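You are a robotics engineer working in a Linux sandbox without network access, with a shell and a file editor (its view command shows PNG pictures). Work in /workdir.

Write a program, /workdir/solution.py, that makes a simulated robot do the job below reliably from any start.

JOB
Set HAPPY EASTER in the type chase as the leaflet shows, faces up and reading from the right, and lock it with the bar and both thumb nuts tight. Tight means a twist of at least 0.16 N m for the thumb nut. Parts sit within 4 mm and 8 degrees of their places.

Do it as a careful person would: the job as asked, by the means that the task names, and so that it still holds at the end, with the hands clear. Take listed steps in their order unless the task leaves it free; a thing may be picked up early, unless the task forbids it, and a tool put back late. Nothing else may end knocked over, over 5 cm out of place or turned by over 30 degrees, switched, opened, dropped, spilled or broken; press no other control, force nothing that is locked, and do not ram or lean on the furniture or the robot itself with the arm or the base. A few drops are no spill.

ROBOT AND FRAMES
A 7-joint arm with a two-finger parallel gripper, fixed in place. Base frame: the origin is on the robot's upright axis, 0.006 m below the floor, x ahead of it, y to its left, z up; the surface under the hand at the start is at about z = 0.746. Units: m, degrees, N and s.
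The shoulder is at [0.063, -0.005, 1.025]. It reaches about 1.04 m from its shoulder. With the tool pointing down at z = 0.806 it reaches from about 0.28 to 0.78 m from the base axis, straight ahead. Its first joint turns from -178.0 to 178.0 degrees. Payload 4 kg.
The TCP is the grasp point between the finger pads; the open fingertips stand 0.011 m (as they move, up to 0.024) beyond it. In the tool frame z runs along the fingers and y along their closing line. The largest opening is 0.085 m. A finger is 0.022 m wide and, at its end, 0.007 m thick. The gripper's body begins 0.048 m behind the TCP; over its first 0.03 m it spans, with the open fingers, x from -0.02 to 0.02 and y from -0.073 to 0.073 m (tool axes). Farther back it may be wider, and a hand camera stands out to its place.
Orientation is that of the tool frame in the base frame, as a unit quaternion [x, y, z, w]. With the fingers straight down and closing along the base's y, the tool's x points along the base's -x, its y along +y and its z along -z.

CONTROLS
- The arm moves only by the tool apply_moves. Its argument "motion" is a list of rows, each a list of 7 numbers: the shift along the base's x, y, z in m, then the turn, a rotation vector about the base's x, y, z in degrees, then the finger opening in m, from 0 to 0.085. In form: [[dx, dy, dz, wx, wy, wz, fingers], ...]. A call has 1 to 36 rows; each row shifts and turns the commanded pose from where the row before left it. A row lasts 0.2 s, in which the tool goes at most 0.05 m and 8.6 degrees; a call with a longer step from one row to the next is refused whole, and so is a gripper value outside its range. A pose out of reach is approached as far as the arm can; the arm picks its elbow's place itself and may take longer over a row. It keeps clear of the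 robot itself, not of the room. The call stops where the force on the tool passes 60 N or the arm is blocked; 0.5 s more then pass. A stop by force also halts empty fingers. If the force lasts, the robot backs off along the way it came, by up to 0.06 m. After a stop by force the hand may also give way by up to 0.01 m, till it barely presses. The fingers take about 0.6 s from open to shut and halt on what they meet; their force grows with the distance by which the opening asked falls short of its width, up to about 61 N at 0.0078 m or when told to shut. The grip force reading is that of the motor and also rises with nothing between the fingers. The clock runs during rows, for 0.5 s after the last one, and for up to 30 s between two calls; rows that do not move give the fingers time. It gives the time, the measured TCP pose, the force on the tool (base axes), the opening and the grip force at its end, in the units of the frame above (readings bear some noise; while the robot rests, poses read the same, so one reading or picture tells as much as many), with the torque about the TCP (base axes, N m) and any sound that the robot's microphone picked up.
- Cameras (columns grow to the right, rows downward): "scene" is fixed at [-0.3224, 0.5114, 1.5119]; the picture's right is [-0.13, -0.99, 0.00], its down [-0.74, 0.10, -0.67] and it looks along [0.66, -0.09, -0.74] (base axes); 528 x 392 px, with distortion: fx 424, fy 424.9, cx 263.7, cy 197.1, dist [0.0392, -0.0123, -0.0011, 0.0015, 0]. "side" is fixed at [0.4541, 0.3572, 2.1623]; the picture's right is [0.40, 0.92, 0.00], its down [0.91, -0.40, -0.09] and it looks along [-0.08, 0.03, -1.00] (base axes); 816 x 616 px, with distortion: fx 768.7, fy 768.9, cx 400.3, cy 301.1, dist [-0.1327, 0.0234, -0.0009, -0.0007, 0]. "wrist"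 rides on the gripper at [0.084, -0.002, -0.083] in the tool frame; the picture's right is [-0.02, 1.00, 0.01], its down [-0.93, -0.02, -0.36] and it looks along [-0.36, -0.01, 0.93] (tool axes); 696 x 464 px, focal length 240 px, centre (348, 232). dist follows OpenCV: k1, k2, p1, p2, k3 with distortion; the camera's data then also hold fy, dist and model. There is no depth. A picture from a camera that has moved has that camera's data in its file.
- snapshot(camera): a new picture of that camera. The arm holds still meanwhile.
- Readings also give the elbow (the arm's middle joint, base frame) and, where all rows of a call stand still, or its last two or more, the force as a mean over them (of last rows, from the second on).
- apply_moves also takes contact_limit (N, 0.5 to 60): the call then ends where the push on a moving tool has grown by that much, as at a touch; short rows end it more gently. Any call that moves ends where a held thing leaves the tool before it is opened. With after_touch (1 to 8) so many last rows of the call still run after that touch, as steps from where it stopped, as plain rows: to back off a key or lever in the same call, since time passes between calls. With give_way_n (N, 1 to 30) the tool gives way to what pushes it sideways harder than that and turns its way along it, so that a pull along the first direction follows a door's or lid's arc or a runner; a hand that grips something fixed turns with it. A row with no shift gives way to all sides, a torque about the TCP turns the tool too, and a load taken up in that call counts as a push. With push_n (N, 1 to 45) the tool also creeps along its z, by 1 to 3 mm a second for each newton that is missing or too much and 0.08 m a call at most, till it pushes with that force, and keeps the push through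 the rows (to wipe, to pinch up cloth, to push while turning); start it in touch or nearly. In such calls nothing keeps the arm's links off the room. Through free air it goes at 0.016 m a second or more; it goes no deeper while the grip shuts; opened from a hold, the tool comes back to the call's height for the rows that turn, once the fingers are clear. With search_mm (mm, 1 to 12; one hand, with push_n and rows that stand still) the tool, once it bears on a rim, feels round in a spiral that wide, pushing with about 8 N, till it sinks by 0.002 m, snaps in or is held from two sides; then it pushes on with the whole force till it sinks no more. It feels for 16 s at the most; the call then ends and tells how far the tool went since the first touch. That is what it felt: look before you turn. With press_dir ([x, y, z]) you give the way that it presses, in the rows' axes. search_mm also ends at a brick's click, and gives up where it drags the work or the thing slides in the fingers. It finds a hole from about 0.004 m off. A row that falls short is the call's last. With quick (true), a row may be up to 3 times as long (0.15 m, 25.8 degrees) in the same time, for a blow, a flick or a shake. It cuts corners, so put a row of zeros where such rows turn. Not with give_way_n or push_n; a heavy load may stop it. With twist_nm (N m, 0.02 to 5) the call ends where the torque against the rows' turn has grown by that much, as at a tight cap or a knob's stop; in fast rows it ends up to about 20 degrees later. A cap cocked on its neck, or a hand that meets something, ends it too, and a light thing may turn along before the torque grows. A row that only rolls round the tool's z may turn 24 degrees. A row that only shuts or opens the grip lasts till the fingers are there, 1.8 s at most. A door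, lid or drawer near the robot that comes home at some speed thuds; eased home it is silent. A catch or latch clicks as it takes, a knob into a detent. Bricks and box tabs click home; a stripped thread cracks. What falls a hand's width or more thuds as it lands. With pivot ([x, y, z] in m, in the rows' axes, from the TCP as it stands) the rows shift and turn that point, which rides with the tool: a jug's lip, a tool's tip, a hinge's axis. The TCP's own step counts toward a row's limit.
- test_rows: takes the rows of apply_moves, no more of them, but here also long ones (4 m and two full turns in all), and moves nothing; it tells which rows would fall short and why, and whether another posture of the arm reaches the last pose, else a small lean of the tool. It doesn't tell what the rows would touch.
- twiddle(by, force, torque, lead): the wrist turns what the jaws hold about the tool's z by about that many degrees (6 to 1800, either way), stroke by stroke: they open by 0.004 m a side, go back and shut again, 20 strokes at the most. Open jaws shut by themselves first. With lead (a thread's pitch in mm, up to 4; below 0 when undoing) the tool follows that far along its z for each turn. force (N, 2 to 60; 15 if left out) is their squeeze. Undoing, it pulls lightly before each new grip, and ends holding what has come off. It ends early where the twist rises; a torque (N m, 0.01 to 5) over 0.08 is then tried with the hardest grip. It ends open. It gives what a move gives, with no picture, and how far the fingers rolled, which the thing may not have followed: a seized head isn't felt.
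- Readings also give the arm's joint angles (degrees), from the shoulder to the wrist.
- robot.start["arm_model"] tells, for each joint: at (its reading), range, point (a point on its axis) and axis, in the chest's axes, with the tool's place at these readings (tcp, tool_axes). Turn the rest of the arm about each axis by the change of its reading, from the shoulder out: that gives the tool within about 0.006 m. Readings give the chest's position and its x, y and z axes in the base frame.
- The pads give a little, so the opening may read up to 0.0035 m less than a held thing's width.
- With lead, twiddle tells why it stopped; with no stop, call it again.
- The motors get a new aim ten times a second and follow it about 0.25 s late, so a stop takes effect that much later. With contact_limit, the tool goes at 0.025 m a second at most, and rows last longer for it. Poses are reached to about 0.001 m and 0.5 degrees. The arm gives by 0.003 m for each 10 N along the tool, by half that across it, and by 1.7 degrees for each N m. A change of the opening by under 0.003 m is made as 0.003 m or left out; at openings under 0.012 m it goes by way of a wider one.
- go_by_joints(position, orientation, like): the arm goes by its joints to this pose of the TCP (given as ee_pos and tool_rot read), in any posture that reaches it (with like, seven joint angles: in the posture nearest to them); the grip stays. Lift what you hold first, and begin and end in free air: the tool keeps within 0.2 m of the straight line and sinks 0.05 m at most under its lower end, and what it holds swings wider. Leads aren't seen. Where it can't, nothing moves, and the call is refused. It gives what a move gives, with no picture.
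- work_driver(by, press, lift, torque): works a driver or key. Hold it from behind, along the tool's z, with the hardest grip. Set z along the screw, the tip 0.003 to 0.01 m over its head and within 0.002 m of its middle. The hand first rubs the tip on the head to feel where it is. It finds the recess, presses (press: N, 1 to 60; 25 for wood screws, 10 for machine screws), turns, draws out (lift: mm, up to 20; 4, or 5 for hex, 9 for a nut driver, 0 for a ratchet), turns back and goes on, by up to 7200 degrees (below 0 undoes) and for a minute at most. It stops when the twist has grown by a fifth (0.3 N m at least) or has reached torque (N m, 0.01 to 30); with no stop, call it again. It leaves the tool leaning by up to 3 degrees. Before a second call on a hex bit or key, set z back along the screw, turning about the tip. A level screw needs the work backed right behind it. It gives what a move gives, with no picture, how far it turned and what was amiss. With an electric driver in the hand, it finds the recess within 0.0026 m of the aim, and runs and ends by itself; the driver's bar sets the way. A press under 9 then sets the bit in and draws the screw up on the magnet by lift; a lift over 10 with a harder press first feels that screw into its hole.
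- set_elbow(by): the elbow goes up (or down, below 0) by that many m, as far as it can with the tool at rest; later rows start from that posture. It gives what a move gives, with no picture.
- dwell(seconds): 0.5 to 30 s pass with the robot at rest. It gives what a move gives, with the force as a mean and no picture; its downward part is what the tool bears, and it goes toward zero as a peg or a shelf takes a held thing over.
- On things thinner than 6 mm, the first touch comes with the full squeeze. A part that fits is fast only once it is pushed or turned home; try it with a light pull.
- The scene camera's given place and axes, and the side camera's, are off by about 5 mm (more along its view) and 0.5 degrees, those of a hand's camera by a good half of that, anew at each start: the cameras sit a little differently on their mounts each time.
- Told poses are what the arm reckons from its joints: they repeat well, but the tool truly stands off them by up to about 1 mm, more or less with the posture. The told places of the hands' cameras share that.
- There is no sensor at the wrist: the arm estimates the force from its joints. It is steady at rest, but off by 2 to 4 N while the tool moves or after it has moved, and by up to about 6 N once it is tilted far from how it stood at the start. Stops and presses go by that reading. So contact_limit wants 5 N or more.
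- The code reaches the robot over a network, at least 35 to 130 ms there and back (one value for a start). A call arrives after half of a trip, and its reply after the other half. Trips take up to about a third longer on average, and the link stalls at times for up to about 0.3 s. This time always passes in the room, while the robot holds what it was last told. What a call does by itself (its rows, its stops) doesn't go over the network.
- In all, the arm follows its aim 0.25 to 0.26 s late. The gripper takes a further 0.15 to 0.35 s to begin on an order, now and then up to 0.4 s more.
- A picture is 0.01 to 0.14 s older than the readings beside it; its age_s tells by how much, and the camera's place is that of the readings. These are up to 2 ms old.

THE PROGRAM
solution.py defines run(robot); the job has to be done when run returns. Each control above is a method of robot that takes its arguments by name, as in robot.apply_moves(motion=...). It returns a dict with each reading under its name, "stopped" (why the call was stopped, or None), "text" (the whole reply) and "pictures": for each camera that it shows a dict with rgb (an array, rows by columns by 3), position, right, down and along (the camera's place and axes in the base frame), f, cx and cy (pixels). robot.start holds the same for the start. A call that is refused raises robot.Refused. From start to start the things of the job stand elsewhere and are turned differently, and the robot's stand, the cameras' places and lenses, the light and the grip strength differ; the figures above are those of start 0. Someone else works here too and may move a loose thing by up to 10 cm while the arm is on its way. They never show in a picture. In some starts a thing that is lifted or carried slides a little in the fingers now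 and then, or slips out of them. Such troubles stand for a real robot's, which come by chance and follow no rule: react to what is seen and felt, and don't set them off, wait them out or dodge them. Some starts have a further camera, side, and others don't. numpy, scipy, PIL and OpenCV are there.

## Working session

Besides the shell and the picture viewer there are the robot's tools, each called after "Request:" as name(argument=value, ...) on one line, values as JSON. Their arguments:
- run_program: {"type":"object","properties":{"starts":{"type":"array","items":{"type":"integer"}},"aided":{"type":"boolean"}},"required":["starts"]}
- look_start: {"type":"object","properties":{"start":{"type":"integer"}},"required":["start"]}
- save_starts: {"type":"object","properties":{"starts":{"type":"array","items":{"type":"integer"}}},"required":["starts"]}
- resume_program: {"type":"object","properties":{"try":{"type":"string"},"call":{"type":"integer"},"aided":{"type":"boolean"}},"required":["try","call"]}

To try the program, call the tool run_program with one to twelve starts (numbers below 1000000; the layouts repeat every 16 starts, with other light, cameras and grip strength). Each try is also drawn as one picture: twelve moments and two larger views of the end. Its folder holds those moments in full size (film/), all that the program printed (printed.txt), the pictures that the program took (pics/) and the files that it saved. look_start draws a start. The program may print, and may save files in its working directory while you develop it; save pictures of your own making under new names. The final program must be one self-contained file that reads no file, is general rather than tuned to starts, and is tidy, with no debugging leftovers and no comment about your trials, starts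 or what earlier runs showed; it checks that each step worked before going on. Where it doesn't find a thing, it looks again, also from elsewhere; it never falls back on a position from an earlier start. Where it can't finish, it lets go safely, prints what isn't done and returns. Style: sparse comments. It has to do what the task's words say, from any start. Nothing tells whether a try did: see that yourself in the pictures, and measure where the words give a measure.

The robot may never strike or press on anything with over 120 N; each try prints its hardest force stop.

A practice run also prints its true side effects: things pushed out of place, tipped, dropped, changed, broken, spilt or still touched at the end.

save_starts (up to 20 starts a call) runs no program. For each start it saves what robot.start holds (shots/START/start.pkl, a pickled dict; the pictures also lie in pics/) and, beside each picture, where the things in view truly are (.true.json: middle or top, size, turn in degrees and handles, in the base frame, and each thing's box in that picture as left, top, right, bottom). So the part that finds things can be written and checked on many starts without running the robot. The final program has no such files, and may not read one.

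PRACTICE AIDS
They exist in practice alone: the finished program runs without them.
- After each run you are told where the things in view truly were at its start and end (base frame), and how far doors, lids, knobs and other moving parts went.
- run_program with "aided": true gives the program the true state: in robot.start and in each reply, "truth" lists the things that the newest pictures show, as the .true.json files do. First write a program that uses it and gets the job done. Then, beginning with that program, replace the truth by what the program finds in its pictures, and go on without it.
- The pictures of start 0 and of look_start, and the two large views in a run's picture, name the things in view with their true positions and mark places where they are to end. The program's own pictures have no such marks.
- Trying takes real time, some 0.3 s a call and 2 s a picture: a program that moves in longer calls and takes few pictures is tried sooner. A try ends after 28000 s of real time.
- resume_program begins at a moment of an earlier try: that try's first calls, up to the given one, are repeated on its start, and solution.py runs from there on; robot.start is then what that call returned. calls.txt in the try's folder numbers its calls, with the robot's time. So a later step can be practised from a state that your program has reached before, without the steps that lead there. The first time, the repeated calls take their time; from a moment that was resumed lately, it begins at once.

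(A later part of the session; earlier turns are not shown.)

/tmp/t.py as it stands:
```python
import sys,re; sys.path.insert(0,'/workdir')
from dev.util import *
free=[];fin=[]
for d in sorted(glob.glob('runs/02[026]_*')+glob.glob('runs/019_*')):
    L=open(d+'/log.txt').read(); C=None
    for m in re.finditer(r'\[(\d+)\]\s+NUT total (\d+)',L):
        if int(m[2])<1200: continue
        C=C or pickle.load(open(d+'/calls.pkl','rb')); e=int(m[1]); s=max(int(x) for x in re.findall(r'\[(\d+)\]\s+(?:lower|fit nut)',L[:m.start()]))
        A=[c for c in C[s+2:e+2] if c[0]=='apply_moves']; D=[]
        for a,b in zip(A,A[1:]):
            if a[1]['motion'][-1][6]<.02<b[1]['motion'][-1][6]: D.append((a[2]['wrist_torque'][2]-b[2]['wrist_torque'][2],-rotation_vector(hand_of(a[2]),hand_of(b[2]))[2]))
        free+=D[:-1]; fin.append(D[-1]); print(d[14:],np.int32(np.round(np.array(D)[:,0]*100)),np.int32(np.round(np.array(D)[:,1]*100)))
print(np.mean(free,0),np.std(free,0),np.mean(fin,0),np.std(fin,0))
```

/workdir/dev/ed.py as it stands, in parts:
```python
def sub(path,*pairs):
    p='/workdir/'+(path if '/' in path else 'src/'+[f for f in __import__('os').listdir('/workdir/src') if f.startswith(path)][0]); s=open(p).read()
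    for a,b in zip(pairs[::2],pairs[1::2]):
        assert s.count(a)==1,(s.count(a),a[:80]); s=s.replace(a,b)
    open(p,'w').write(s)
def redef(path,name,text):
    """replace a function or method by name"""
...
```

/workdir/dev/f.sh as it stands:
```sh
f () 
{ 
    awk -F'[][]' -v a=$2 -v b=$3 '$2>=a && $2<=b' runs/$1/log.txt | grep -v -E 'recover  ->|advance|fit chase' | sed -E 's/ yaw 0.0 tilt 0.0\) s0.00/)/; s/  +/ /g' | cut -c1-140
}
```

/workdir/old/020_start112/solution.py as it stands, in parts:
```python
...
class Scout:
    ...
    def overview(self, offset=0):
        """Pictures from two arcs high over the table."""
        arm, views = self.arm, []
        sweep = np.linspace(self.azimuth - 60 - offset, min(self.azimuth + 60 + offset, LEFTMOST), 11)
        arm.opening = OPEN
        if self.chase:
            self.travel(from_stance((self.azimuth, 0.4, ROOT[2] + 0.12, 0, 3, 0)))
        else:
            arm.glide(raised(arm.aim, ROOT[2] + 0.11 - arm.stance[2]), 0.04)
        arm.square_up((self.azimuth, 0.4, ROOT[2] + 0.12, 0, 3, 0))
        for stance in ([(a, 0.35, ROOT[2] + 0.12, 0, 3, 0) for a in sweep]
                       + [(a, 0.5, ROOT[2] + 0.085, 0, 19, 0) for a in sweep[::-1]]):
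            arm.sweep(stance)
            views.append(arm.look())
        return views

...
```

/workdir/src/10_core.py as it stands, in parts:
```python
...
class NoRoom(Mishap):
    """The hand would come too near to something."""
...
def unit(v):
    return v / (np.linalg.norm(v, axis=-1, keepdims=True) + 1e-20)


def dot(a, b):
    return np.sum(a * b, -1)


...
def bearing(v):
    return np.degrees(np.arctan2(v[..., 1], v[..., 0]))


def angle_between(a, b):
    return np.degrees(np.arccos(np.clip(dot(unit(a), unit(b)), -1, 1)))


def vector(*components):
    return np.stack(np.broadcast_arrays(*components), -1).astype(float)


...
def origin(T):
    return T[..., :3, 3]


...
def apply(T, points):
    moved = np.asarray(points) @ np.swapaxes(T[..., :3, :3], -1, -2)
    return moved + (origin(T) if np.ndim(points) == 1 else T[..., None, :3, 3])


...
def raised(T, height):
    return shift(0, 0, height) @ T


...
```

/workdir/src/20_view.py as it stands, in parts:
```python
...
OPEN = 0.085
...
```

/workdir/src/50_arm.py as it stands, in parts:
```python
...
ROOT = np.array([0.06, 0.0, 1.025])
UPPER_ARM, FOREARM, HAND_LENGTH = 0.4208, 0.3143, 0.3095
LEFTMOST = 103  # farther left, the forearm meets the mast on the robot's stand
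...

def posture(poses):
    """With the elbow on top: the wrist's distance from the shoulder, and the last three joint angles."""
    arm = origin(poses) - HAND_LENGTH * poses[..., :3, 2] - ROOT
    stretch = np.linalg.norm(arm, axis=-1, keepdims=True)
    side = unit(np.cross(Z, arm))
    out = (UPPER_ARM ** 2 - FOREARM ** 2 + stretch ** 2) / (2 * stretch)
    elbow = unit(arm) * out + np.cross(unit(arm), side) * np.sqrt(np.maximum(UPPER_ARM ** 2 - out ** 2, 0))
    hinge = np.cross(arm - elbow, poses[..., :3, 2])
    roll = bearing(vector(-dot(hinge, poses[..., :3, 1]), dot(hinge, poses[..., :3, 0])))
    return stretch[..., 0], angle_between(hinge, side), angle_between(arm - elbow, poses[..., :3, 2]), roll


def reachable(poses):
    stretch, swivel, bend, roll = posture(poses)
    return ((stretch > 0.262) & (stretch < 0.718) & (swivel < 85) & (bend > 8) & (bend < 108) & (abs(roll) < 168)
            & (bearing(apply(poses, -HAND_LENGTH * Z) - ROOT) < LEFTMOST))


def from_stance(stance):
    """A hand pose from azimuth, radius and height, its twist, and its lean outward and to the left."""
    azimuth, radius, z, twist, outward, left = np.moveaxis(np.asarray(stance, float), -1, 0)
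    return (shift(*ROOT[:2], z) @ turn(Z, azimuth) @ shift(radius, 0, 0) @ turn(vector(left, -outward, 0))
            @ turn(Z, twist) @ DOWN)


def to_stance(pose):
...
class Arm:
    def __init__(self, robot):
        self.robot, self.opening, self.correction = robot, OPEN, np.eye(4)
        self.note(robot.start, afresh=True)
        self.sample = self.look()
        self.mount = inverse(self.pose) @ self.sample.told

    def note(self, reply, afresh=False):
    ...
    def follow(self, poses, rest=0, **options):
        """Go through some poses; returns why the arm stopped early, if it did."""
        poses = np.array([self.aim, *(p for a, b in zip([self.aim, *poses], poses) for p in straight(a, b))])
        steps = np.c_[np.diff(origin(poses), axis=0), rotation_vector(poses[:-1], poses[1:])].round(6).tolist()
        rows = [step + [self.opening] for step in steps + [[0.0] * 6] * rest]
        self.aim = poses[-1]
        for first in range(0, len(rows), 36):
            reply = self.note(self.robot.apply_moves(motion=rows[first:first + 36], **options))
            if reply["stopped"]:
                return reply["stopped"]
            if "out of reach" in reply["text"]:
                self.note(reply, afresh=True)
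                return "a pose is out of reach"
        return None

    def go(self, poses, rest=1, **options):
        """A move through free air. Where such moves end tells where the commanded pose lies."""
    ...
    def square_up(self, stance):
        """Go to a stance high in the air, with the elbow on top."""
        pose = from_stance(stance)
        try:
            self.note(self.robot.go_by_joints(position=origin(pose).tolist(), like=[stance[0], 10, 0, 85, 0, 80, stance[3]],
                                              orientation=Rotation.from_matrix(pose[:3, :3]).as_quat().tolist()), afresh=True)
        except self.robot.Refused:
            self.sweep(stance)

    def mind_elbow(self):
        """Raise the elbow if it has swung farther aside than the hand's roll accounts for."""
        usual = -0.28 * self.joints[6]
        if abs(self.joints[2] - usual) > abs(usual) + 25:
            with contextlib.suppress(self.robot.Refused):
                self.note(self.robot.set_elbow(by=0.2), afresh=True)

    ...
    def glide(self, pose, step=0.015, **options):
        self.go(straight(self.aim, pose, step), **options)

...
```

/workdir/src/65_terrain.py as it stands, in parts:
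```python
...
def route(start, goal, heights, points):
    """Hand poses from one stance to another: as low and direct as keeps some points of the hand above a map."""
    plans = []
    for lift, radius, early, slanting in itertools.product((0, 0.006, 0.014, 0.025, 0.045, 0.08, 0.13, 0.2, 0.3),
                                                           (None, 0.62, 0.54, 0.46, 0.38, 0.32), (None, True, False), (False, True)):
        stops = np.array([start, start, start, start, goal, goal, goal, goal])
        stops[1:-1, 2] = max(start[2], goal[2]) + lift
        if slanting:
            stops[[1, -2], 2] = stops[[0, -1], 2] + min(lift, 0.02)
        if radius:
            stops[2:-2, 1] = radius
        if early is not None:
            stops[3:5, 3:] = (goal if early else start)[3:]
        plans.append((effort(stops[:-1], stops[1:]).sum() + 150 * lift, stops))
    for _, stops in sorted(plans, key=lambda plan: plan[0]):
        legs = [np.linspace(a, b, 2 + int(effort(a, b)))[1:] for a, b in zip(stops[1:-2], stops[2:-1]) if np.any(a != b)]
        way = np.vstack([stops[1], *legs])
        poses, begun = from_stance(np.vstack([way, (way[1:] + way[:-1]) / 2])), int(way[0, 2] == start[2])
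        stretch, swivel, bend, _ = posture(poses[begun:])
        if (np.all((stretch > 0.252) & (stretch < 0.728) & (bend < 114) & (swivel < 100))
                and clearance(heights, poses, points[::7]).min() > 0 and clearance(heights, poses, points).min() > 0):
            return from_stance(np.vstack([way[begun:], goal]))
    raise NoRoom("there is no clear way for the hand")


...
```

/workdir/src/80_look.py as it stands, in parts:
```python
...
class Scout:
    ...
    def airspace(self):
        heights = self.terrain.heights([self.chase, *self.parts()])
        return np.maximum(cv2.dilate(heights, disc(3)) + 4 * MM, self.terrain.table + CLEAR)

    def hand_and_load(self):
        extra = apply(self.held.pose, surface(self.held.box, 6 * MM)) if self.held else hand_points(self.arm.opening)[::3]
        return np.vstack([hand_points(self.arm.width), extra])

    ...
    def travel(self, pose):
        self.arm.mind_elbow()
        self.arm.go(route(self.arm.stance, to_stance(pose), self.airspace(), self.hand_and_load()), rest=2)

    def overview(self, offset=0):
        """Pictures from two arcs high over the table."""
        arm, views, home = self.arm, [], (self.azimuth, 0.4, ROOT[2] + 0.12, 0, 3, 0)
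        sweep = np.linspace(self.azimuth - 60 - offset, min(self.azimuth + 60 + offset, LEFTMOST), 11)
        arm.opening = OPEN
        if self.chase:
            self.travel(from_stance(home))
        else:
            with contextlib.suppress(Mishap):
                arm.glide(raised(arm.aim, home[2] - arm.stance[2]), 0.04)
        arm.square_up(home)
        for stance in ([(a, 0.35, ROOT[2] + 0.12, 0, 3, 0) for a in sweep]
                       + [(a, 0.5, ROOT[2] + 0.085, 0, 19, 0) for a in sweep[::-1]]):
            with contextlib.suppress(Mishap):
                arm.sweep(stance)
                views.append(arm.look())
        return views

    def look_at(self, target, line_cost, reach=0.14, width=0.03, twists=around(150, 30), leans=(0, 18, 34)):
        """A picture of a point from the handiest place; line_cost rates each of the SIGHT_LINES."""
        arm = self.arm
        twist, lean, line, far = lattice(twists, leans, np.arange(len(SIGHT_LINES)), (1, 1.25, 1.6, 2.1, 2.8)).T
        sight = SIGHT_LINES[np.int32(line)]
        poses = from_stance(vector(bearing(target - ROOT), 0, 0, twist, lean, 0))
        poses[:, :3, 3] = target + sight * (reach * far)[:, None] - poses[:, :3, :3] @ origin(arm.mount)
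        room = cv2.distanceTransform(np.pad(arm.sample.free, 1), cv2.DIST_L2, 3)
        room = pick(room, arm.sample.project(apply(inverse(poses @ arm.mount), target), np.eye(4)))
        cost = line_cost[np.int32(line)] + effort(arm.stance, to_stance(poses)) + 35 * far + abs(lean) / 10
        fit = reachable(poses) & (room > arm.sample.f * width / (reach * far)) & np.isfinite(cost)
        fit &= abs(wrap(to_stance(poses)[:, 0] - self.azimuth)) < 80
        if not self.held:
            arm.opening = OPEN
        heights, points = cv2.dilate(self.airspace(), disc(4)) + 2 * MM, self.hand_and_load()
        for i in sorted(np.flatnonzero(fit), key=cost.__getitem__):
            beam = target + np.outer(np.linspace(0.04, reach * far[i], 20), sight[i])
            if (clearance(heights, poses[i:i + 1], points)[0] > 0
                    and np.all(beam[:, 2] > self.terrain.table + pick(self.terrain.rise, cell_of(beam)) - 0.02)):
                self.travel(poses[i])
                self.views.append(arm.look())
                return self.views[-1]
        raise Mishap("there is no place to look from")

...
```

```bash
cd /workdir; cat dev/ed.py; python3 - <<'E'
from dev.ed import *
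redef('50','posture','''def posture(poses):
    """The wrist's distance from the shoulder, its least bend wherever the elbow is, and its bend and roll with the elbow on top."""
    arm = origin(poses) - HAND_LENGTH * poses[..., :3, 2] - ROOT
    stretch = np.linalg.norm(arm, axis=-1, keepdims=True)
    out = (UPPER_ARM ** 2 - FOREARM ** 2 + stretch ** 2) / (2 * stretch)
    up = unit(np.cross(arm, np.cross(Z, arm)))
    forearm = arm - unit(arm) * out - up * np.sqrt(np.maximum(UPPER_ARM ** 2 - out ** 2, 0))
    hinge = np.cross(forearm, poses[..., :3, 2])
    roll = bearing(vector(-dot(hinge, poses[..., :3, 1]), dot(hinge, poses[..., :3, 0])))
    least = angle_between(arm, poses[..., :3, 2]) - angle_between(arm, forearm)
    return stretch[..., 0], least, angle_between(forearm, poses[..., :3, 2]), roll
''')
redef('50','reachable','''def reachable(poses):
    stretch, least, bend, roll = posture(poses)
    return ((stretch > 0.262) & (stretch < 0.718) & (least > 8) & (bend < 108) & (abs(roll) < 168)
            & (bearing(apply(poses, -HAND_LENGTH * Z) - ROOT) < LEFTMOST))
''')
sub('65','stretch, swivel, bend, _ = posture','stretch, least, bend, _ = posture','(bend < 114) & (swivel < 100))','(least > 6) & (bend < 114))')
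sub('50','self.robot, self.opening, self.correction = robot, OPEN, np.eye(4)','self.robot, self.opening, self.correction, self.cramped = robot, OPEN, np.eye(4), False',
'''                self.note(reply, afresh=True)
                return "a pose''','''                self.note(reply, afresh=True)
                self.cramped = True
                return "a pose''',
'''        pose = from_stance(stance)
        try:''','''        pose, self.cramped = from_stance(stance), False
        try:''')
sub('80','''        self.arm.mind_elbow()
        self.arm.go(route(self.arm.stance, to_stance(pose), self.airspace(), self.hand_and_load()), rest=2)
''','''        if self.arm.cramped or self.arm.joints[5] < 0:
            self.go_home()
        self.arm.mind_elbow()
        self.arm.go(route(self.arm.stance, to_stance(pose), self.airspace(), self.hand_and_load()), rest=2)

    def go_home(self):
        """Rise high over the table and take up the usual posture there."""
        arm, home = self.arm, np.array([self.azimuth, 0.4, ROOT[2] + 0.12, 0, 3, 0])
        for _ in range(4):
            with contextlib.suppress(Mishap):
                if self.chase:
                    unwound = np.r_[home[:3], arm.stance[3] - arm.joints[6], home[4:]]
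                    arm.go(route(arm.stance, unwound, self.airspace(), self.hand_and_load()))
                else:
                    arm.glide(raised(arm.aim, home[2] - arm.stance[2]), 0.04)
                break
        if self.chase and arm.stance[2] < ROOT[2]:
            raise NoRoom("the hand can't get up into free air")
        arm.square_up(home)
''',
'''        arm, views, home = self.arm, [], (self.azimuth, 0.4, ROOT[2] + 0.12, 0, 3, 0)
''','''        arm, views = self.arm, []
''',
'''        if self.chase:
            self.travel(from_stance(home))
        else:
            with contextlib.suppress(Mishap):
                arm.glide(raised(arm.aim, home[2] - arm.stance[2]), 0.04)
        arm.square_up(home)
        for stance''','''        self.go_home()
        for stance''')
E
cat dev/tail_job.py dev/tail_log.py build.sh; echo '027_start134 403 2' > dev/resume.txt; ./build.sh log job resume
```

```text
def sub(path,*pairs):
    p='/workdir/'+(path if '/' in path else 'src/'+[f for f in __import__('os').listdir('/workdir/src') if f.startswith(path)][0]); s=open(p).read()
    for a,b in zip(pairs[::2],pairs[1::2]):
        assert s.count(a)==1,(s.count(a),a[:80]); s=s.replace(a,b)
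    open(p,'w').write(s)
def redef(path,name,text):
    """replace a function or method by name"""
    import re
    p='/workdir/src/'+[f for f in __import__('os').listdir('/workdir/src') if f.startswith(path)][0]; L=open(p).read().split('\n')
    i=[i for i,l in enumerate(L) if re.match(r'\s*def %s\('%name,l) and len(l)-len(l.lstrip())<=4]; assert len(i)==1,(name,i); i=i[0]
    ind=len(L[i])-len(L[i].lstrip()); j=i+1
    while j<len(L) and (not L[j].strip() or len(L[j])-len(L[j].lstrip())>ind): j+=1
    while not L[j-1].strip(): j-=1
    if not text:
        while j<len(L)-1 and not L[j].strip(): j+=1
    L[i:j]=text.strip('\n').split('\n') if text else []
    open(p,'w').write('\n'.join(L))

def _fmt(x):
    if isinstance(x, Part): return "%s%s s%.2f" % (x.kind, show(x.pose), x.share)
    if isinstance(x, Grip): return "grip(c%.0f w%.0f r%.0f lean%.0f)" % (x.cost, x.width / MM, x.room / MM, lean(x.pose))
    if isinstance(x, np.ndarray): return str(np.int32(to_stance(x) * [1, 1000, 1000, 1, 1, 1])) if x.shape == (4, 4) else str(np.round(x / MM).astype(int)) if x.size == 3 else "."
    if isinstance(x, (float, np.floating)): return "%.4g" % x
    if isinstance(x, tuple): return "(" + ", ".join(map(_fmt, x)) + ")"
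    return str(x) if isinstance(x, (str, int, bool, np.bool_, type(None))) else "."
def _trace(owner, name, after=None, before=False):
    f = globals()[name] if owner is None else getattr(owner, name)
    def g(*a, **k):
        args = " ".join(s for s in map(_fmt, a) if s != ".")
        if before: log(name, args, "t=%.0f" % [c[2]["time_s"] for c in _CALLS if "time_s" in c[2]][-1])
        try: r = f(*a, **k)
        except Mishap as e:
            if not getattr(e, "told", 0): log("!!", name, args, e); e.told = 1
            raise
        if not before: log(" ", name, args, "->", _fmt(r), after(r, *a) if after else "")
        return r
    if owner is None: globals()[name] = g
    else: setattr(owner, name, g)
def _fa(part, views, spread, others, axes=np.eye(4), f=found_again):
    r = f(part, views, spread, others, axes)
    s = r or part.fitted(views, spread, (6, 4, 3, 2, 1.5), others, axes)
    L = [round(face_likeness(s, v), 2) for v in facing(views, s.centre, s.pose[:3, 2])[:1]] if s.kind in FACES else []
    log("    fit", part.kind, "ok" if r else "NO", "s%.2f" % s.share, *L, np.round(gap(inverse(axes) @ part.pose, inverse(axes) @ s.pose), 1))
    if _LOG: _FITS.append((len(_CALLS) - 1, [(p.kind, p.pose, p.scale) for p in [part, *others]], [v.call for v in views], spread, axes))
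    return r
found_again, _FITS = _fa, []
def _look(self, f=Arm.look):
    v = f(self); v.call = len(_CALLS) - 1; return v
Arm.look = _look
for _n in ("install", "take", "set_down", "put_in", "inspect", "search", "search_chase", "overview", "find_chase_again"): _trace(Compositor, _n, before=True)
for _n in ("identify", "in_place"): _trace(Compositor, _n)
_trace(Compositor, "advance", lambda r, s, seat, *a: seat in s.seated)
_trace(Compositor, "recover", lambda r, s: np.int32([c[2]["joint angles"] for c in _CALLS if "joint angles" in c[2]][-1]))
_trace(Compositor, "lower", lambda r, s, h, k: (origin(s.arm.pose) - origin(h)) / MM)
_TW = []
def _screw(self, angle, step, f=Tightening.screw, **k):
    t = self.total; r = f(self, angle, step, **k)
    _TW.append("%d" % (self.arm.twist * 100) if step == 2 else "%d%s:%d(h%.1f)" % (self.total - t, "S" * r, self.arm.twist * 100, self.height / MM))
    if abs(self.dragged) > 1: _TW.append("D%.1f" % self.dragged)
    return r
def _trun(self, f=Tightening.run):
    try: f(self)
    finally: log("  NUT total", int(self.total), "sweep", self.sweep, "depth", self.depth / MM, "idle", np.median(self.idle), " ".join(_TW)); _TW.clear()
def _letgo(self, f=Tightening.let_go):
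    r = f(self); _TW.append("L%d" % (r * 100)); return r
Tightening.let_go = _letgo
Tightening.screw, Tightening.run = _screw, _trun
def _sih(part, view, f=seen_in_hand):
    s = f(part, view)
    log("    held", part.kind, "s%.2f" % s.share, np.round(gap(inverse(view.hand) @ part.pose, inverse(view.hand) @ s.pose), 1), "w%.1f" % (view.opening / MM))
    if _LOG: _FITS.append((len(_CALLS) - 1, [(part.kind, part.pose, part.scale)], [view.call], [1, 0.4, 0.4, 0.2, 2, 0.6], view.hand))
    return s
seen_in_hand = _sih
_trace(Compositor, "calibrate", lambda r, s, v: (gap(np.eye(4), s.arm.correction), _fmt(s.chase), s.chase.scale))
_trace(Compositor, "take_stock", lambda r, s, *a: (dict(s.missing()), [p.kind for p in s.loose if p.kind not in NEEDED]))
_STATES = []
def _saving(name):
    f = getattr(Compositor, name)
    def g(j, *a, **k):
        import zlib
        pl = lambda p: p and (p.kind, p.pose, p.scale)
        if _LOG: _STATES.append((len(_CALLS) - 1, zlib.compress(_pickle.dumps(dict(terrain=vars(j.terrain), chase=pl(j.chase), held=pl(j.held), loose=[*map(pl, j.loose)],
            seated=[*map(pl, j.seated)], azimuth=j.azimuth, arm={k: v for k, v in vars(j.arm).items() if k not in ("robot", "sample")})), 1)))
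        return f(j, *a, **k)
    setattr(Compositor, name, g)
for _n in ("advance", "search_chase", "take_stock", "inspect", "put_in", "set_down"): _saving(_n)
def _quiet(name):
    f = getattr(Compositor, name)
    def g(*a, **k):
        try: return f(*a, **k)
        except Mishap as e:
            if not getattr(e, "told", 0): log("!!", name, _fmt(a[1]), e); e.told = 1
            raise
    setattr(Compositor, name, g)
_quiet("look_at")
def _init(self, *a, f=Compositor.__init__):
    global _JOB
    _JOB = self; f(self, *a)
Compositor.__init__ = _init
def _body(robot, f=run):
    try: f(robot)
    finally:
        if _LOG: _pickle.dump((_FITS, _JOB.arm.correction), open("fits.pkl", "wb")); _pickle.dump(_STATES, open("states.pkl", "wb"))
run = _recorded(_body)


# ================= dev only: recording
import pickle as _pickle, time as _time, traceback as _tb
np.set_printoptions(precision=2, suppress=True, linewidth=200)
_LOG = open("log.txt", "w", buffering=1) if "_REPLAY" not in globals() else None
_CALLS = []
def log(*a):
    print(f"[{len(_CALLS) - 1}]", *[round(float(x), 3) if isinstance(x, (float, np.floating)) else x for x in a], file=_LOG)
def show(T):
    return "(%.1f %.1f %.1f yaw %.1f tilt %.1f)" % (*origin(T) / MM, bearing(T[:3, 0]), angle_between(T[:3, 2], Z))
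class _Recorder:
    def __init__(self, robot):
        self._r, self.start, self.Refused = robot, robot.start, robot.Refused
        self._keep("start", {}, robot.start)
    def _keep(self, name, kw, reply):
        r = dict(reply)
        r["pictures"] = {c: {k: v for k, v in p.items() if k != "rgb"} for c, p in (r.get("pictures") or {}).items()}
        _CALLS.append((name, kw, r))
        if r.get("stopped") or name not in ("apply_moves", "snapshot", "start") or any(w in r["text"] for w in ("sound", "heard", "reach", "short")):
            log("  ", name, [k for k in kw if k not in ("motion", "position", "like", "orientation")], str(r.get("stopped")).split(";")[0].replace("the force on the tool changed by as much as was asked", "touch").replace("stopped in ", "")[:150], r.get("force"), r.get("sound", ""))
    def __getattr__(self, name):
        def call(**kw):
            reply = getattr(self._r, name)(**kw)
            self._keep(name, kw, reply)
            return reply
        return call
def _recorded(body):
    def run(robot):
        t0 = _time.time()
        try:
            body(_Recorder(robot))
        except Exception:
            log(_tb.format_exc()); print("CRASH", _tb.format_exc()[-300:])
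        finally:
            log("real", _time.time() - t0, "cpu", _time.process_time())
            if _LOG: _pickle.dump(_CALLS, open("calls.pkl", "wb"))
    return run
#!/bin/bash
# usage: build.sh [dev tails...]
cd /workdir; cat src/*.py > solution.py
for t in "$@"; do cat dev/tail_$t.py >> solution.py; done
python3 -m py_compile solution.py && wc -l solution.py
2111 solution.py
```

Request:
resume_program(try="027_start134", call=403)

```text
start 134: the program ran to its end; ended at 984 s after 126 calls; force stops 0; side effects: none; picture: runs/028_start134/film.png
truly, at the start (base frame, m): type chase middle [0.342, 0.381, 0.762], turned 44.0 degrees; daisy ornament block middle [0.202, 0.417, 0.756], turned 90.0 degrees; letter h block middle [0.4, 0.104, 0.76], turned 49.0 degrees; letter a block middle [0.011, 0.637, 0.758], turned -44.0 degrees; letter p block middle [0.232, 0.506, 0.768], turned 33.0 degrees; letter p block middle [0.694, 0.263, 0.76], turned 100.0 degrees; letter y block middle [0.562, 0.124, 0.768], turned -12.0 degrees; daisy ornament block middle [0.349, 0.156, 0.76], turned -142.0 degrees; letter e block middle [0.247, 0.627, 0.76], turned 165.0 degrees; letter a block middle [0.473, 0.212, 0.768], turned 85.0 degrees; letter s block middle [0.015, 0.433, 0.76], turned -137.0 degrees; letter t block middle [0.143, 0.449, 0.768], turned 57.0 degrees; letter e block middle [0.176, 0.706, 0.76], turned 41.0 degrees; letter r block middle [0.569, 0.382, 0.76], turned -146.0 degrees; egg ornament block middle [0.008, 0.583, 0.768], turned 102.0 degrees; lock bar middle [0.604, 0.26, 0.762], turned -53.0 degrees
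truly, at the end (base frame, m): type chase middle [0.342, 0.381, 0.762], turned 44.0 degrees; daisy ornament block middle [0.366, 0.439, 0.765], turned 44.0 degrees; letter h block middle [0.353, 0.426, 0.765], turned 44.0 degrees; letter a block middle [0.386, 0.389, 0.765], turned 44.0 degrees; letter p block middle [0.324, 0.398, 0.765], turned 44.0 degrees; letter p block middle [0.311, 0.385, 0.765], turned 44.0 degrees; letter y block middle [0.297, 0.372, 0.765], turned 44.0 degrees; daisy ornament block middle [0.284, 0.359, 0.765], turned 43.0 degrees; letter e block middle [0.401, 0.402, 0.765], turned 44.0 degrees; letter a block middle [0.339, 0.411, 0.765], turned 44.0 degrees; letter s block middle [0.373, 0.376, 0.765], turned 44.0 degrees; letter t block middle [0.143, 0.449, 0.768], turned 57.0 degrees; letter e block middle [0.176, 0.706, 0.76], turned 41.0 degrees; letter r block middle [0.569, 0.382, 0.76], turned -146.0 degrees; egg ornament block middle [0.008, 0.583, 0.768], turned 102.0 degrees; lock bar middle [0.342, 0.381, 0.759], turned 44.0 degrees
done
```

```bash
cd /workdir; . dev/f.sh; f 028_start134 0 200 | grep -v -E 'held|fit '; python3 -m dev.jt 028_start134 0 8
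```

```text
[0] start [] None [0.5, 0.1, -1.6] 
[1] dwell ['seconds'] None [0.4, 0.1, -1.6] 
[2] install A(38.5 -25.1 0.0) t=762
[2] take A(349.0 538.6 758.9 yaw 163.6 tilt 90.0) s0.90 grip(c10 w24 r14 lean75) t=762
[4] go_by_joints [] None [-0.4, -0.2, -0.4] 
[10] set_down [ 65 532 774 -85 4 -56] t=797
[19] identify [298 478 763] True -> A(296.5 478.3 749.4 yaw 160.0 tilt 0.0) s0.85 
[19] take A(296.5 478.3 749.4 yaw 160.0 tilt 0.0) s0.85 grip(c6 w24 r14 lean0) t=815
[25] put_in A(38.5 -25.1 0.0) t=829
[28] lower [ 49 502 794 -6 0 0] 0.004071 -> None [-0.6 0.35 -1.04]
[32] in_place A(38.5 -25.1 0.0) -> True 
[32] install S(19.7 -25.1 0.0) t=841
[32] overview t=841
[34] go_by_joints [] None [0.5, -0.1, -0.9] 
[78] search [342 380 767] 0.9 t=884
[79] set_elbow ['by'] None [-2.3, -0.1, -2.3] 
[87] !! look_at [882 320 764] there is no place to look from
[87] !! look_at [882 320 764] there is no place to look from
[87] identify [882 320 764] True -> None 
[90] set_elbow ['by'] None [0.9, 0.5, -0.1] 
[94] !! look_at [266 818 764] there is no place to look from
[94] !! look_at [266 818 764] there is no place to look from
[94] !! look_at [266 818 764] there is no place to look from
[94] identify [266 818 764] True -> None 
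[97] set_elbow ['by'] None [-0.9, 1.0, -2.2] 
[99] identify [-70 472 764] True -> S(-71.1 472.4 749.3 yaw -137.6 tilt 0.0) s0.89 
[103] take_stock [342 380 767] 0.9 -> None ({}, ['N', 'B'])
[103] take S(-71.1 472.4 749.3 yaw -137.6 tilt 0.0) s0.89 grip(c23 w24 r14 lean8) t=948
[109] put_in S(19.7 -25.1 0.0) t=960
[112] lower [ 50 476 794 -6 8 0] 0.004071 -> None [-0.01 -0.32 -0.41]
[116] in_place S(19.7 -25.1 0.0) -> True 
[116] inspect t=974
[116] find_chase_again t=974
[126] in_place daisy(58.1 25.1 0.0) -> True 
[126] in_place H(39.9 25.1 0.0) -> True 
[126] in_place A(19.3 25.1 0.0) -> True 
[126] in_place P(-0.2 25.1 0.0) -> True 
[126] in_place P(-18.5 25.1 0.0) -> True 
[126] in_place Y(-37.6 25.1 0.0) -> True 
[126] in_place daisy(-55.4 25.1 0.0) -> True 
[126] in_place E(57.4 -25.1 0.0) -> True 
[126] in_place A(38.5 -25.1 0.0) -> True 
[126] in_place S(19.7 -25.1 0.0) -> True 
[126] real 191.181 cpu 28.286
0 start 0 [  44   86 -103   58  -85 -117  176] st [ 62 575 834  35 -10 -10] el [0.37 0.28 1.06] OOR
1 dwell 0 [  44   86 -103   58  -85 -117  176] st [ 62 575 834  35 -10 -10] el [0.37 0.28 1.06] 
3 apply_ 35 [  22   14  -48   77 -169  -90   29] st [  58  400 1145 -140    3    0] el [0.15 0.03 1.43] 
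4 go_by_ 0 [55 10 -3 78  1 90  0] st [  58  400 1145    0    3    0] el [0.1  0.05 1.44] 
5 apply_ 24 [ 65  61 -12  53  24  77  51] st [ 63 618 814  67  -6 -14] el [0.22 0.33 1.23] 
7 apply_ 12 [ 65  63 -12  55  24  73  50] st [ 63 616 781  67  -6 -14] el [0.22 0.34 1.22] 
8 apply_ 3 [ 65  63 -12  54  24  73  50] st [ 63 617 782  67  -6 -14] el [0.22 0.34 1.22] 
```

```bash
cd /workdir; . dev/f.sh; f 027_start132 128 185; cat src/70_find.py
```

```text
[128] apply_moves ['contact_limit'] row 12: touch [-1.4, -0.3, -0.4] 
[130] lower [ 45 531 764 -97 0 0] 0.003723 -> None [-5.01 -8.86 -1.04]
[133] fit bar NO s0.39 [ 0.6 -0.1 0.1 0.3 -0.2 -0.1]
[133] in_place bar(0.0 0.0 0.0) -> False 
[133] find_chase_again t=256
[143] fit bar ok s0.81 [-0.8 0.4 -0.7 -1. 0.9 -0. ]
[143] in_place bar(0.0 0.0 0.0) -> True 
[143] install daisy(53.1 22.9 0.0) t=269
[143] take daisy(80.4 437.2 732.4 yaw -121.1 tilt 0.0) s0.92 grip(c2 w22 r14 lean0) t=269
[145] fit daisy ok s0.84 0.87 [-0.4 -0.6 -0. -0. 0. 0.4]
[149] held daisy s0.69 [-0.2 0.2 0. 0. 0. -0. ] w22.1
[149] put_in daisy(53.1 22.9 0.0) t=299
[151] held daisy s0.88 [ 0.4 0.1 0.1 -0. 0.5 0. ] w22.1
[152] apply_moves ['contact_limit'] row 12: touch [-0.9, -0.8, 0.6] 
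[154] lower [ 39 540 775 87 0 0] 0.003723 -> None [-6.2 3.87 -1.04]
[158] fit daisy NO s0.55 0.23 [ 0.7 -0.4 0.1 -0.4 -0.6 -0.3]
[158] in_place daisy(53.1 22.9 0.0) -> False 
[158] find_chase_again t=320
[168] fit daisy NO s0.43 0.1 [ 0.2 -1.1 0.1 -1.1 -0.4 -0.4]
[168] in_place daisy(53.1 22.9 0.0) -> False 
[168] !! put_in daisy(53.1 22.9 0.0) it does not sit in its place
[168] search_chase t=332
[168] find_chase_again t=332
[182] identify [474 348 751] True -> daisy(471.6 346.4 736.9 yaw 125.9 tilt 0.0) s0.91 


# ---------------------------------------------------------------- finding parts in pictures

SURE, LIKELY = 0.74, 0.58  # how well a shape matches the pictures


def peaks(image, radius, least):
    """Cells of the local maxima, highest first."""
    rows, columns = np.nonzero((image >= cv2.dilate(image, np.ones((2 * radius + 1,) * 2))) & (image > least))
    return np.c_[columns, rows][np.argsort(-image[rows, columns])]


def pattern_poses(image, pattern, z, count):
    """Where on a map a pattern of weights, given in mm, fits best."""
    cells = np.moveaxis(np.meshgrid(around(130, CELL / MM), around(130, CELL / MM)), 0, 2)
    best, turns = np.zeros((2, *image.shape), np.float32)
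    for yaw in range(0, 180, 4):
        inside, outside = pattern(*np.moveaxis(abs(cells @ turn(Z, yaw)[:2, :2]), 2, 0))
        score = cv2.filter2D(image, -1, inside / inside.sum() - outside / outside.sum())
        turns[score > best] = yaw
        best = np.maximum(best, score)
    return [shift(point_of(cell, z)) @ turn(Z, pick(turns, cell)) for cell in peaks(best, 6, 0.01)[:count]]


def views_on(point, views, count):
    seeing = [view for view in views if view.sees(point + corners(span(*[(-12, 12)] * 3))).all()]
    return sorted(seeing, key=lambda view: np.linalg.norm(view.eye - point))[:count]


def front_label(chase):
    return apply(chase.pose, lattice(around(25, 2), [-42], [WALL_TOP]) * MM * chase.scale)


def find_chase(views, table):
    def end_walls(x, y):
        return (abs(x - 68) < 7) & (y > 12) & (y < 36), (y < 36) & (x > 82) & (x < 106) | (y < 28) & (x < 56)

    colours = mosaic(views, table + 0.01)
    dark_strips = cv2.morphologyEx(np.log(colours[..., 1] + 30), cv2.MORPH_BLACKHAT, disc(6)) * (range_from(ROOT) < 0.85)
    for pose in pattern_poses(np.minimum(dark_strips, 0.4), end_walls, table + PLATE * MM, 12):
        near = views_on(origin(pose), views, 8)
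        chase = Part("chase", pose, 1.0).fitted(near, [4, 4, 10, 0, 0, 3, 5], (6, 5, 4, 3, 2, 2))
        if chase.share > 0.52 and len(near) > 1:
            redness = tones(colours)[..., 1]
            return max(chase, chase.turned(180), key=lambda way: pick(redness, cell_of(front_label(way))).sum())
    return None


def find_bar(views, table, scale, area):
    def pattern(x, y):
        return (x < 108 * scale) & (y < 9), (x < 128 * scale) & (y < 30) & ((y > 18) | (x > 117 * scale))

    colours, bars = mosaic(views, table + 0.016), []
    red_strips = cv2.morphologyEx(np.log((colours[..., 0] + 20) / (colours[..., 1] + 20)), cv2.MORPH_TOPHAT, disc(10))
    for pose in pattern_poses(np.minimum(red_strips, 0.15), pattern, table + 4 * MM, 5):
        near = views_on(origin(pose), views, 8)
        offsets = lattice(around(10, 2.5), around(8, 2), range(-6, 22, 3)) * MM @ pose[:3, :3].T
        if near and pick(area, cell_of(origin(pose))) and all(bar.share < 0.88 for bar in bars):
            guesses = [Part("bar", pose @ turn(way), scale).slid(near, offsets) for way in lattice((0, 25, -25), (0, 4, -4), around(3, 1.5))]
            bar = best_of(guess.fitted(near, [4, 4, 4, 8, 4, 2], (6, 5, 4, 3, 2, 1.5)) for guess in best_of(guesses, 5))[0]
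            bar.share = (bar.share + max(bar.fitted([view], [0.1, 0.1, 0, 0, 0, 0], (1.5,)).share for view in near)) / 2
            bars.append(bar)
    return next((bar for bar in best_of(bars) if bar.share > SURE), None)


def standing_out(colours, reach):
    """How much each place differs from every line through it."""
    layers, low, high = tones(100 * np.log(colours + 40)), -np.inf, np.inf
    for end in np.int32(np.round(circle(reach)[:12])):
        line = cv2.line(0 * disc(reach), reach - end, reach + end, 1)
        low = np.maximum(low, cv2.morphologyEx(layers, cv2.MORPH_OPEN, line | line[::-1, ::-1]))
        high = np.minimum(high, cv2.morphologyEx(layers, cv2.MORPH_CLOSE, line | line[::-1, ::-1]))
    return np.sqrt(np.linalg.norm(high - low, axis=2))


def small_things(views, levels):
    """A map of small things with their tops at some heights, in plain surroundings."""
    odd = np.max([standing_out(colours, 4) + 0.6 * standing_out(colours, 12) for colours in (mosaic(views, z) for z in levels)], 0)
    return cv2.GaussianBlur(odd, (0, 0), 3) - cv2.medianBlur(np.uint8(np.minimum(20 * odd, 255)), 61) / np.float32(8)


def strays(views, chase, heights, mat):
    """A map of the colours in and round the chase that nothing on a map of heights accounts for."""
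    colours = mosaic(views, origin(chase.pose)[2] + 0.016)
    near = (cv2.erode(mat | footprints([chase], 14), disc(6)) > 0) & footprints([chase], 35) & colours.any(2)
    shades, usual = tones(100 * np.log(colours + 20)), np.zeros(colours.shape, np.float32)
    for z in np.unique(heights[near]):
        usual[heights == z] = np.median(shades[near & (heights == z)], 0)
    beyond = shades - np.clip(shades, cv2.erode(usual, disc(3)), cv2.dilate(usual, disc(3)))
    odd = np.minimum(np.linalg.norm(beyond * [0.4, 1, 1], axis=2), 25) * ~stamp(~near, front_label(chase), True, 3)
    return cv2.GaussianBlur(cv2.morphologyEx(odd, cv2.MORPH_OPEN, disc(2)), (0, 0), 3)


@functools.lru_cache(None)
def face_templates():
    """Every face at every ten degrees in 1 mm pixels: its name, its pattern and its extent."""
    names, patterns, masks = list(itertools.product(FACES, range(0, 360, 10))), [], []
    for kind, yaw in names:
        def drawn(loops):
            canvas = np.zeros((31 * 8, 31 * 8), np.float32)
            cv2.fillPoly(canvas, [np.int32(loop @ turn(Z, -yaw)[:2, :2] * 8 + 124) for loop in loops], 1)
            return cv2.GaussianBlur(cv2.resize(canvas, (31, 31), interpolation=cv2.INTER_AREA), (0, 0), 0.6).ravel()

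        dark, mask = drawn(face_loops(kind)), drawn([rectangle(WIDTHS[kind] / 2, DEPTH / 2)]) > 0.5
        patterns.append(unit((dark[mask].mean() - dark) * mask))
        masks.append(mask)
    return names, np.float32(patterns).T, np.float32(masks).T


def face_guesses(middle, normal, view, scale):
    """Blocks whose face may be the one that looks along a normal near a point."""
    names, patterns, masks = face_templates()
    plane, steps = shift(middle + normal * 11 * MM) @ turning(Z, normal), np.array([0.96, 1.04, 1.12]) * scale * MM
    patches = [cv2.resize(view.rectified(view.rgb, plane, 2 * 55, step / 2), (55, 55), interpolation=cv2.INTER_AREA) for step in steps]
    patches = np.log(np.float32(patches)[..., 0] + 20)
    windows = np.lib.stride_tricks.sliding_window_view(patches - patches.mean(), (1, 31, 31)).reshape(-1, 31 * 31)
    spread = windows ** 2 @ masks - (windows @ masks) ** 2 / masks.sum(0)
    scores = windows @ patterns / np.sqrt(np.maximum(spread, 0) + 2)
    best = scores.max(0).reshape(len(FACES), -1)
    best = (best * (best >= np.roll(best, 1, 1)) * (best >= np.roll(best, -1, 1))).ravel()
    for i in np.argsort(-best)[:8]:
        zoom, row, column = np.unravel_index(scores[:, i].argmax(), (len(steps), 25, 25))
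        pose = plane @ shift(vector(column - 12, row - 12, 0) * steps[zoom] - TYPE_HIGH * MM * scale * Z) @ turn(Z, names[i][1])
        guess = Part(names[i][0], pose, scale)
        guess.share = best[i]
        yield guess, view


def face_likeness(block, view):
    """The part of the block's pattern of dark and light that the picture's colours bear out."""
    plane = block.pose @ scaled(block.scale) @ shift(0, 0, TYPE_HIGH * MM)
    eye = apply(inverse(plane), view.eye)
    relief = eye[:2] / max(eye[2], 0.02) * (TYPE_HIGH - SHOULDER)
    dark, extent = np.zeros((2, 360, 360), np.float32)
    for depth in np.linspace(0, 1, 6):
        cv2.fillPoly(dark, [np.int32((loop + relief * depth) * 10 + 180) for loop in face_loops(block.kind)], 1)
    cv2.fillPoly(extent, [np.int32((rectangle(WIDTHS[block.kind] / 2 - 0.5, 11.3) + relief) * 10 + 180)], 1)
    dark, extent = (cv2.resize(a, (120, 120), interpolation=cv2.INTER_AREA) for a in (dark, extent))
    inside = (extent > 0.5) & (view.rectified(view.free, plane, 120, 0.3 * MM) > 0)
    if inside.sum() < 1500:
        return 0.0
    wanted = cv2.GaussianBlur(dark, (0, 0), 0.6 * np.linalg.norm(eye) / view.f / (0.3 * MM))[inside]
    colours = view.rectified(view.rgb, plane, 120, 0.3 * MM)[inside] + 10.0
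    terms = np.c_[np.log(colours), colours / 100, np.ones(len(wanted))]
    left = wanted - terms @ np.linalg.lstsq(terms, wanted, rcond=None)[0]
    return (1 - left.var() / wanted.var()) * (np.cov(wanted, colours[:, 0])[0, 1] < 0)


def turned_round(block, view):
    """For a face that is nearly the same upside down: 0 if it stands as supposed, 1 if the other way round."""
    face = block.shape[1]
    place = block.pose @ scaled(block.scale) @ shift(0, 0, face.high)
    rim, out = np.pad([face.rim, face.along[:, ::-1] * [1, -1]], ((0, 0), (0, 0), (0, 1)))
    pixels = view.project(apply(place, rim))
    normals = view.project(apply(place, rim + out * MM)) - pixels
    offsets, strengths = nearest_edges(view.rgb, pixels, unit(normals), np.ones(len(rim), bool), 3)
    other = [cv2.pointPolygonTest(np.float32(-face_loops(block.kind)[0]), point / MM, True) for point in face.rim]
    terms = np.c_[other, out[:, :2], np.cross(rim, out)[:, 2], dot(rim, out), np.ones(len(rim))] * strengths[:, None]
    return np.linalg.lstsq(terms, offsets * strengths / np.linalg.norm(normals, axis=1), rcond=None)[0][0]


def facing(views, point, normal):
    """The views that see a face well, the best first."""
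    scores = [(dot(unit(view.eye - point), normal), np.linalg.norm(view.eye - point), view) for view in views]
    return [view for square, far, view in sorted(scores, key=lambda s: -s[0] ** 3 / s[1]) if square > 0.52]


def settled(part, views, others):
    """The part fitted once more, as lying level if it nearly does."""
    if swing(part.pose, part.levelled().pose) > 5:
        return part
    return part.levelled().fitted(views, [1, 1, 1, 0, 0, 2], (3, 2, 1.5), others)


def judged(guess, lean, views, others):
    """A block fitted from a guess, and rated by its edges and its face; spare ones may be of another size."""
    spread = [2, 2, 2, lean, lean, 6, 5 * (guess.kind not in NEEDED)]
    block = settled(guess.fitted(views, spread, (5, 4, 3, 2, 1.5), others), views, others)
    likeness = [face_likeness(block, view) for view in facing(views, block.centre, block.pose[:3, 2])[:2]]
    block.share = (block.share + 2 * np.mean(likeness or [0])) / 3
    return block


def read_block(middle, normals, views, scale, others):
    """Matches for a block near a point, with its face along one of some normals."""
    guesses = [guess for normal in normals for view in facing(views, middle, normal)[:1]
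               for guess in face_guesses(middle, normal, view, scale)]
    for guess, view in sorted(guesses, key=lambda g: -g[0].share)[:6 + len(normals) // 3]:
        sight = unit(apply(guess.pose, guess.size * Z) - view.eye)
        yield judged(guess.slid(views, np.outer(around(14, 1) * MM, sight)), 4 if len(normals) == 1 else 12, views, others)


def inked_side(body, views):
    """The side of a plain block that does not look like wood, if one is in sight."""
    seen = []
    for side, half in zip(body.sides(), np.tile(body.size / 2, 2)):
        for view in facing(views, body.centre, 1.5 * side)[:1]:
            patch = view.rectified(view.rgb, shift(body.centre + side * half) @ turning(Z, side), 12, 0.8 * MM)
            seen.append((np.percentile(np.log(patch + 8.0) @ [1.25, 0, -1], 30), side))
    seen.sort(key=lambda entry: entry[0])
    return seen[0][1] if len(seen) > 1 and seen[0][0] < seen[1][0] - 0.3 else None


def search_body(middle, bodies, spread, views, others):
    """The best match near a point among some plain bodies, each turned in its own way."""
    offsets = lattice(around(10, 2), around(10, 2), around(7.5, 2.5)) * MM
    small = [view.halved for view in views]
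    guesses = [body.at(shift(middle - body.centre) @ body.pose).slid(small, offsets) for body in bodies]
    return best_of([guess.fitted(views, spread, (6, 5, 4, 3, 2, 1.5), others) for guess in best_of(guesses, 6)])[0]


def read_nut(middle, views, scale, others):
    ways = [turn(X, 0), turn(X, 180), *(turn(Z, yaw) @ turn(X, tilt) for yaw in range(0, 360, 15) for tilt in (70, 90))]
    nut = search_body(middle, [Part("nut", way, scale) for way in ways], [2, 2, 2, 8, 8, 8], views, others)
    return settled(nut, views, others)


def read_plain_block(middle, views, scale, others, tilts=(0,)):
    """The best match for a block whose face is not in sight."""
    sizes = np.array([(DEPTH, SHOULDER, 18), (SHOULDER, 18, DEPTH), (18, DEPTH, TYPE_HIGH)]) / SIZES["block"] * scale
    bodies = [Part("block", way @ turn(X, tilt), size) for size in sizes for way in turn(Z, range(0, 180, 10)) for tilt in tilts]
    slack = 6 * (len(tilts) > 1)
    return settled(search_body(middle, bodies, [2, 2, 2, slack, slack, 6, 6, 6, 6], views, others), views, others)


def found_again(part, views, spread, others, axes=np.eye(4)):
    """The part fitted anew, or None if the pictures don't show it there."""
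    seen = part.fitted(views, spread, (6, 4, 3, 2, 1.5), others, axes)
    if part.size[0] > 0.1:
        along = seen.slid(views, np.outer(around(110, 1) * MM, seen.pose[:3, 0]))
        seen = best_of([seen, along.fitted(views, spread, (3, 2, 1.5), others, axes)])[0]
    showing = facing(views, seen.centre, seen.pose[:3, 2]) if part.kind in FACES else []
    likeness = max([face_likeness(seen, view) for view in showing] or [1])
    return seen if seen.share > 0.42 and likeness > 0.4 else None


def seen_in_hand(part, view):
    """Where a held part is now: about where it was, unless it has clearly slid between the pads."""
    sight, closing = unit(part.centre - view.eye), view.hand[:3, 1]
    across = unit(np.cross(closing, sight))
    offsets = lattice(around(12, 0.5), around(6, 3)) * MM @ [across, sight]
    guesses = [part.at(about(part.centre, turn(closing, angle)) @ part.pose).slid([view], offsets) for angle in around(40, 4)]
    still, *others = (guess.fitted([view], [1, 0.4, 0.4, 0.2, 2, 0.6], (4, 3, 2, 1.5), axes=view.hand)
                      for guess in [part, *best_of(guesses, 4)])
    slid = best_of(others)[0]
    change = abs(dot(slid.centre - still.centre, across)) / MM + swing(slid.pose, still.pose) / 6 + distance(slid.pose, still.pose) / (8 * MM)
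    return slid if change > 1.7 and slid.share > still.share + 0.1 else still
```

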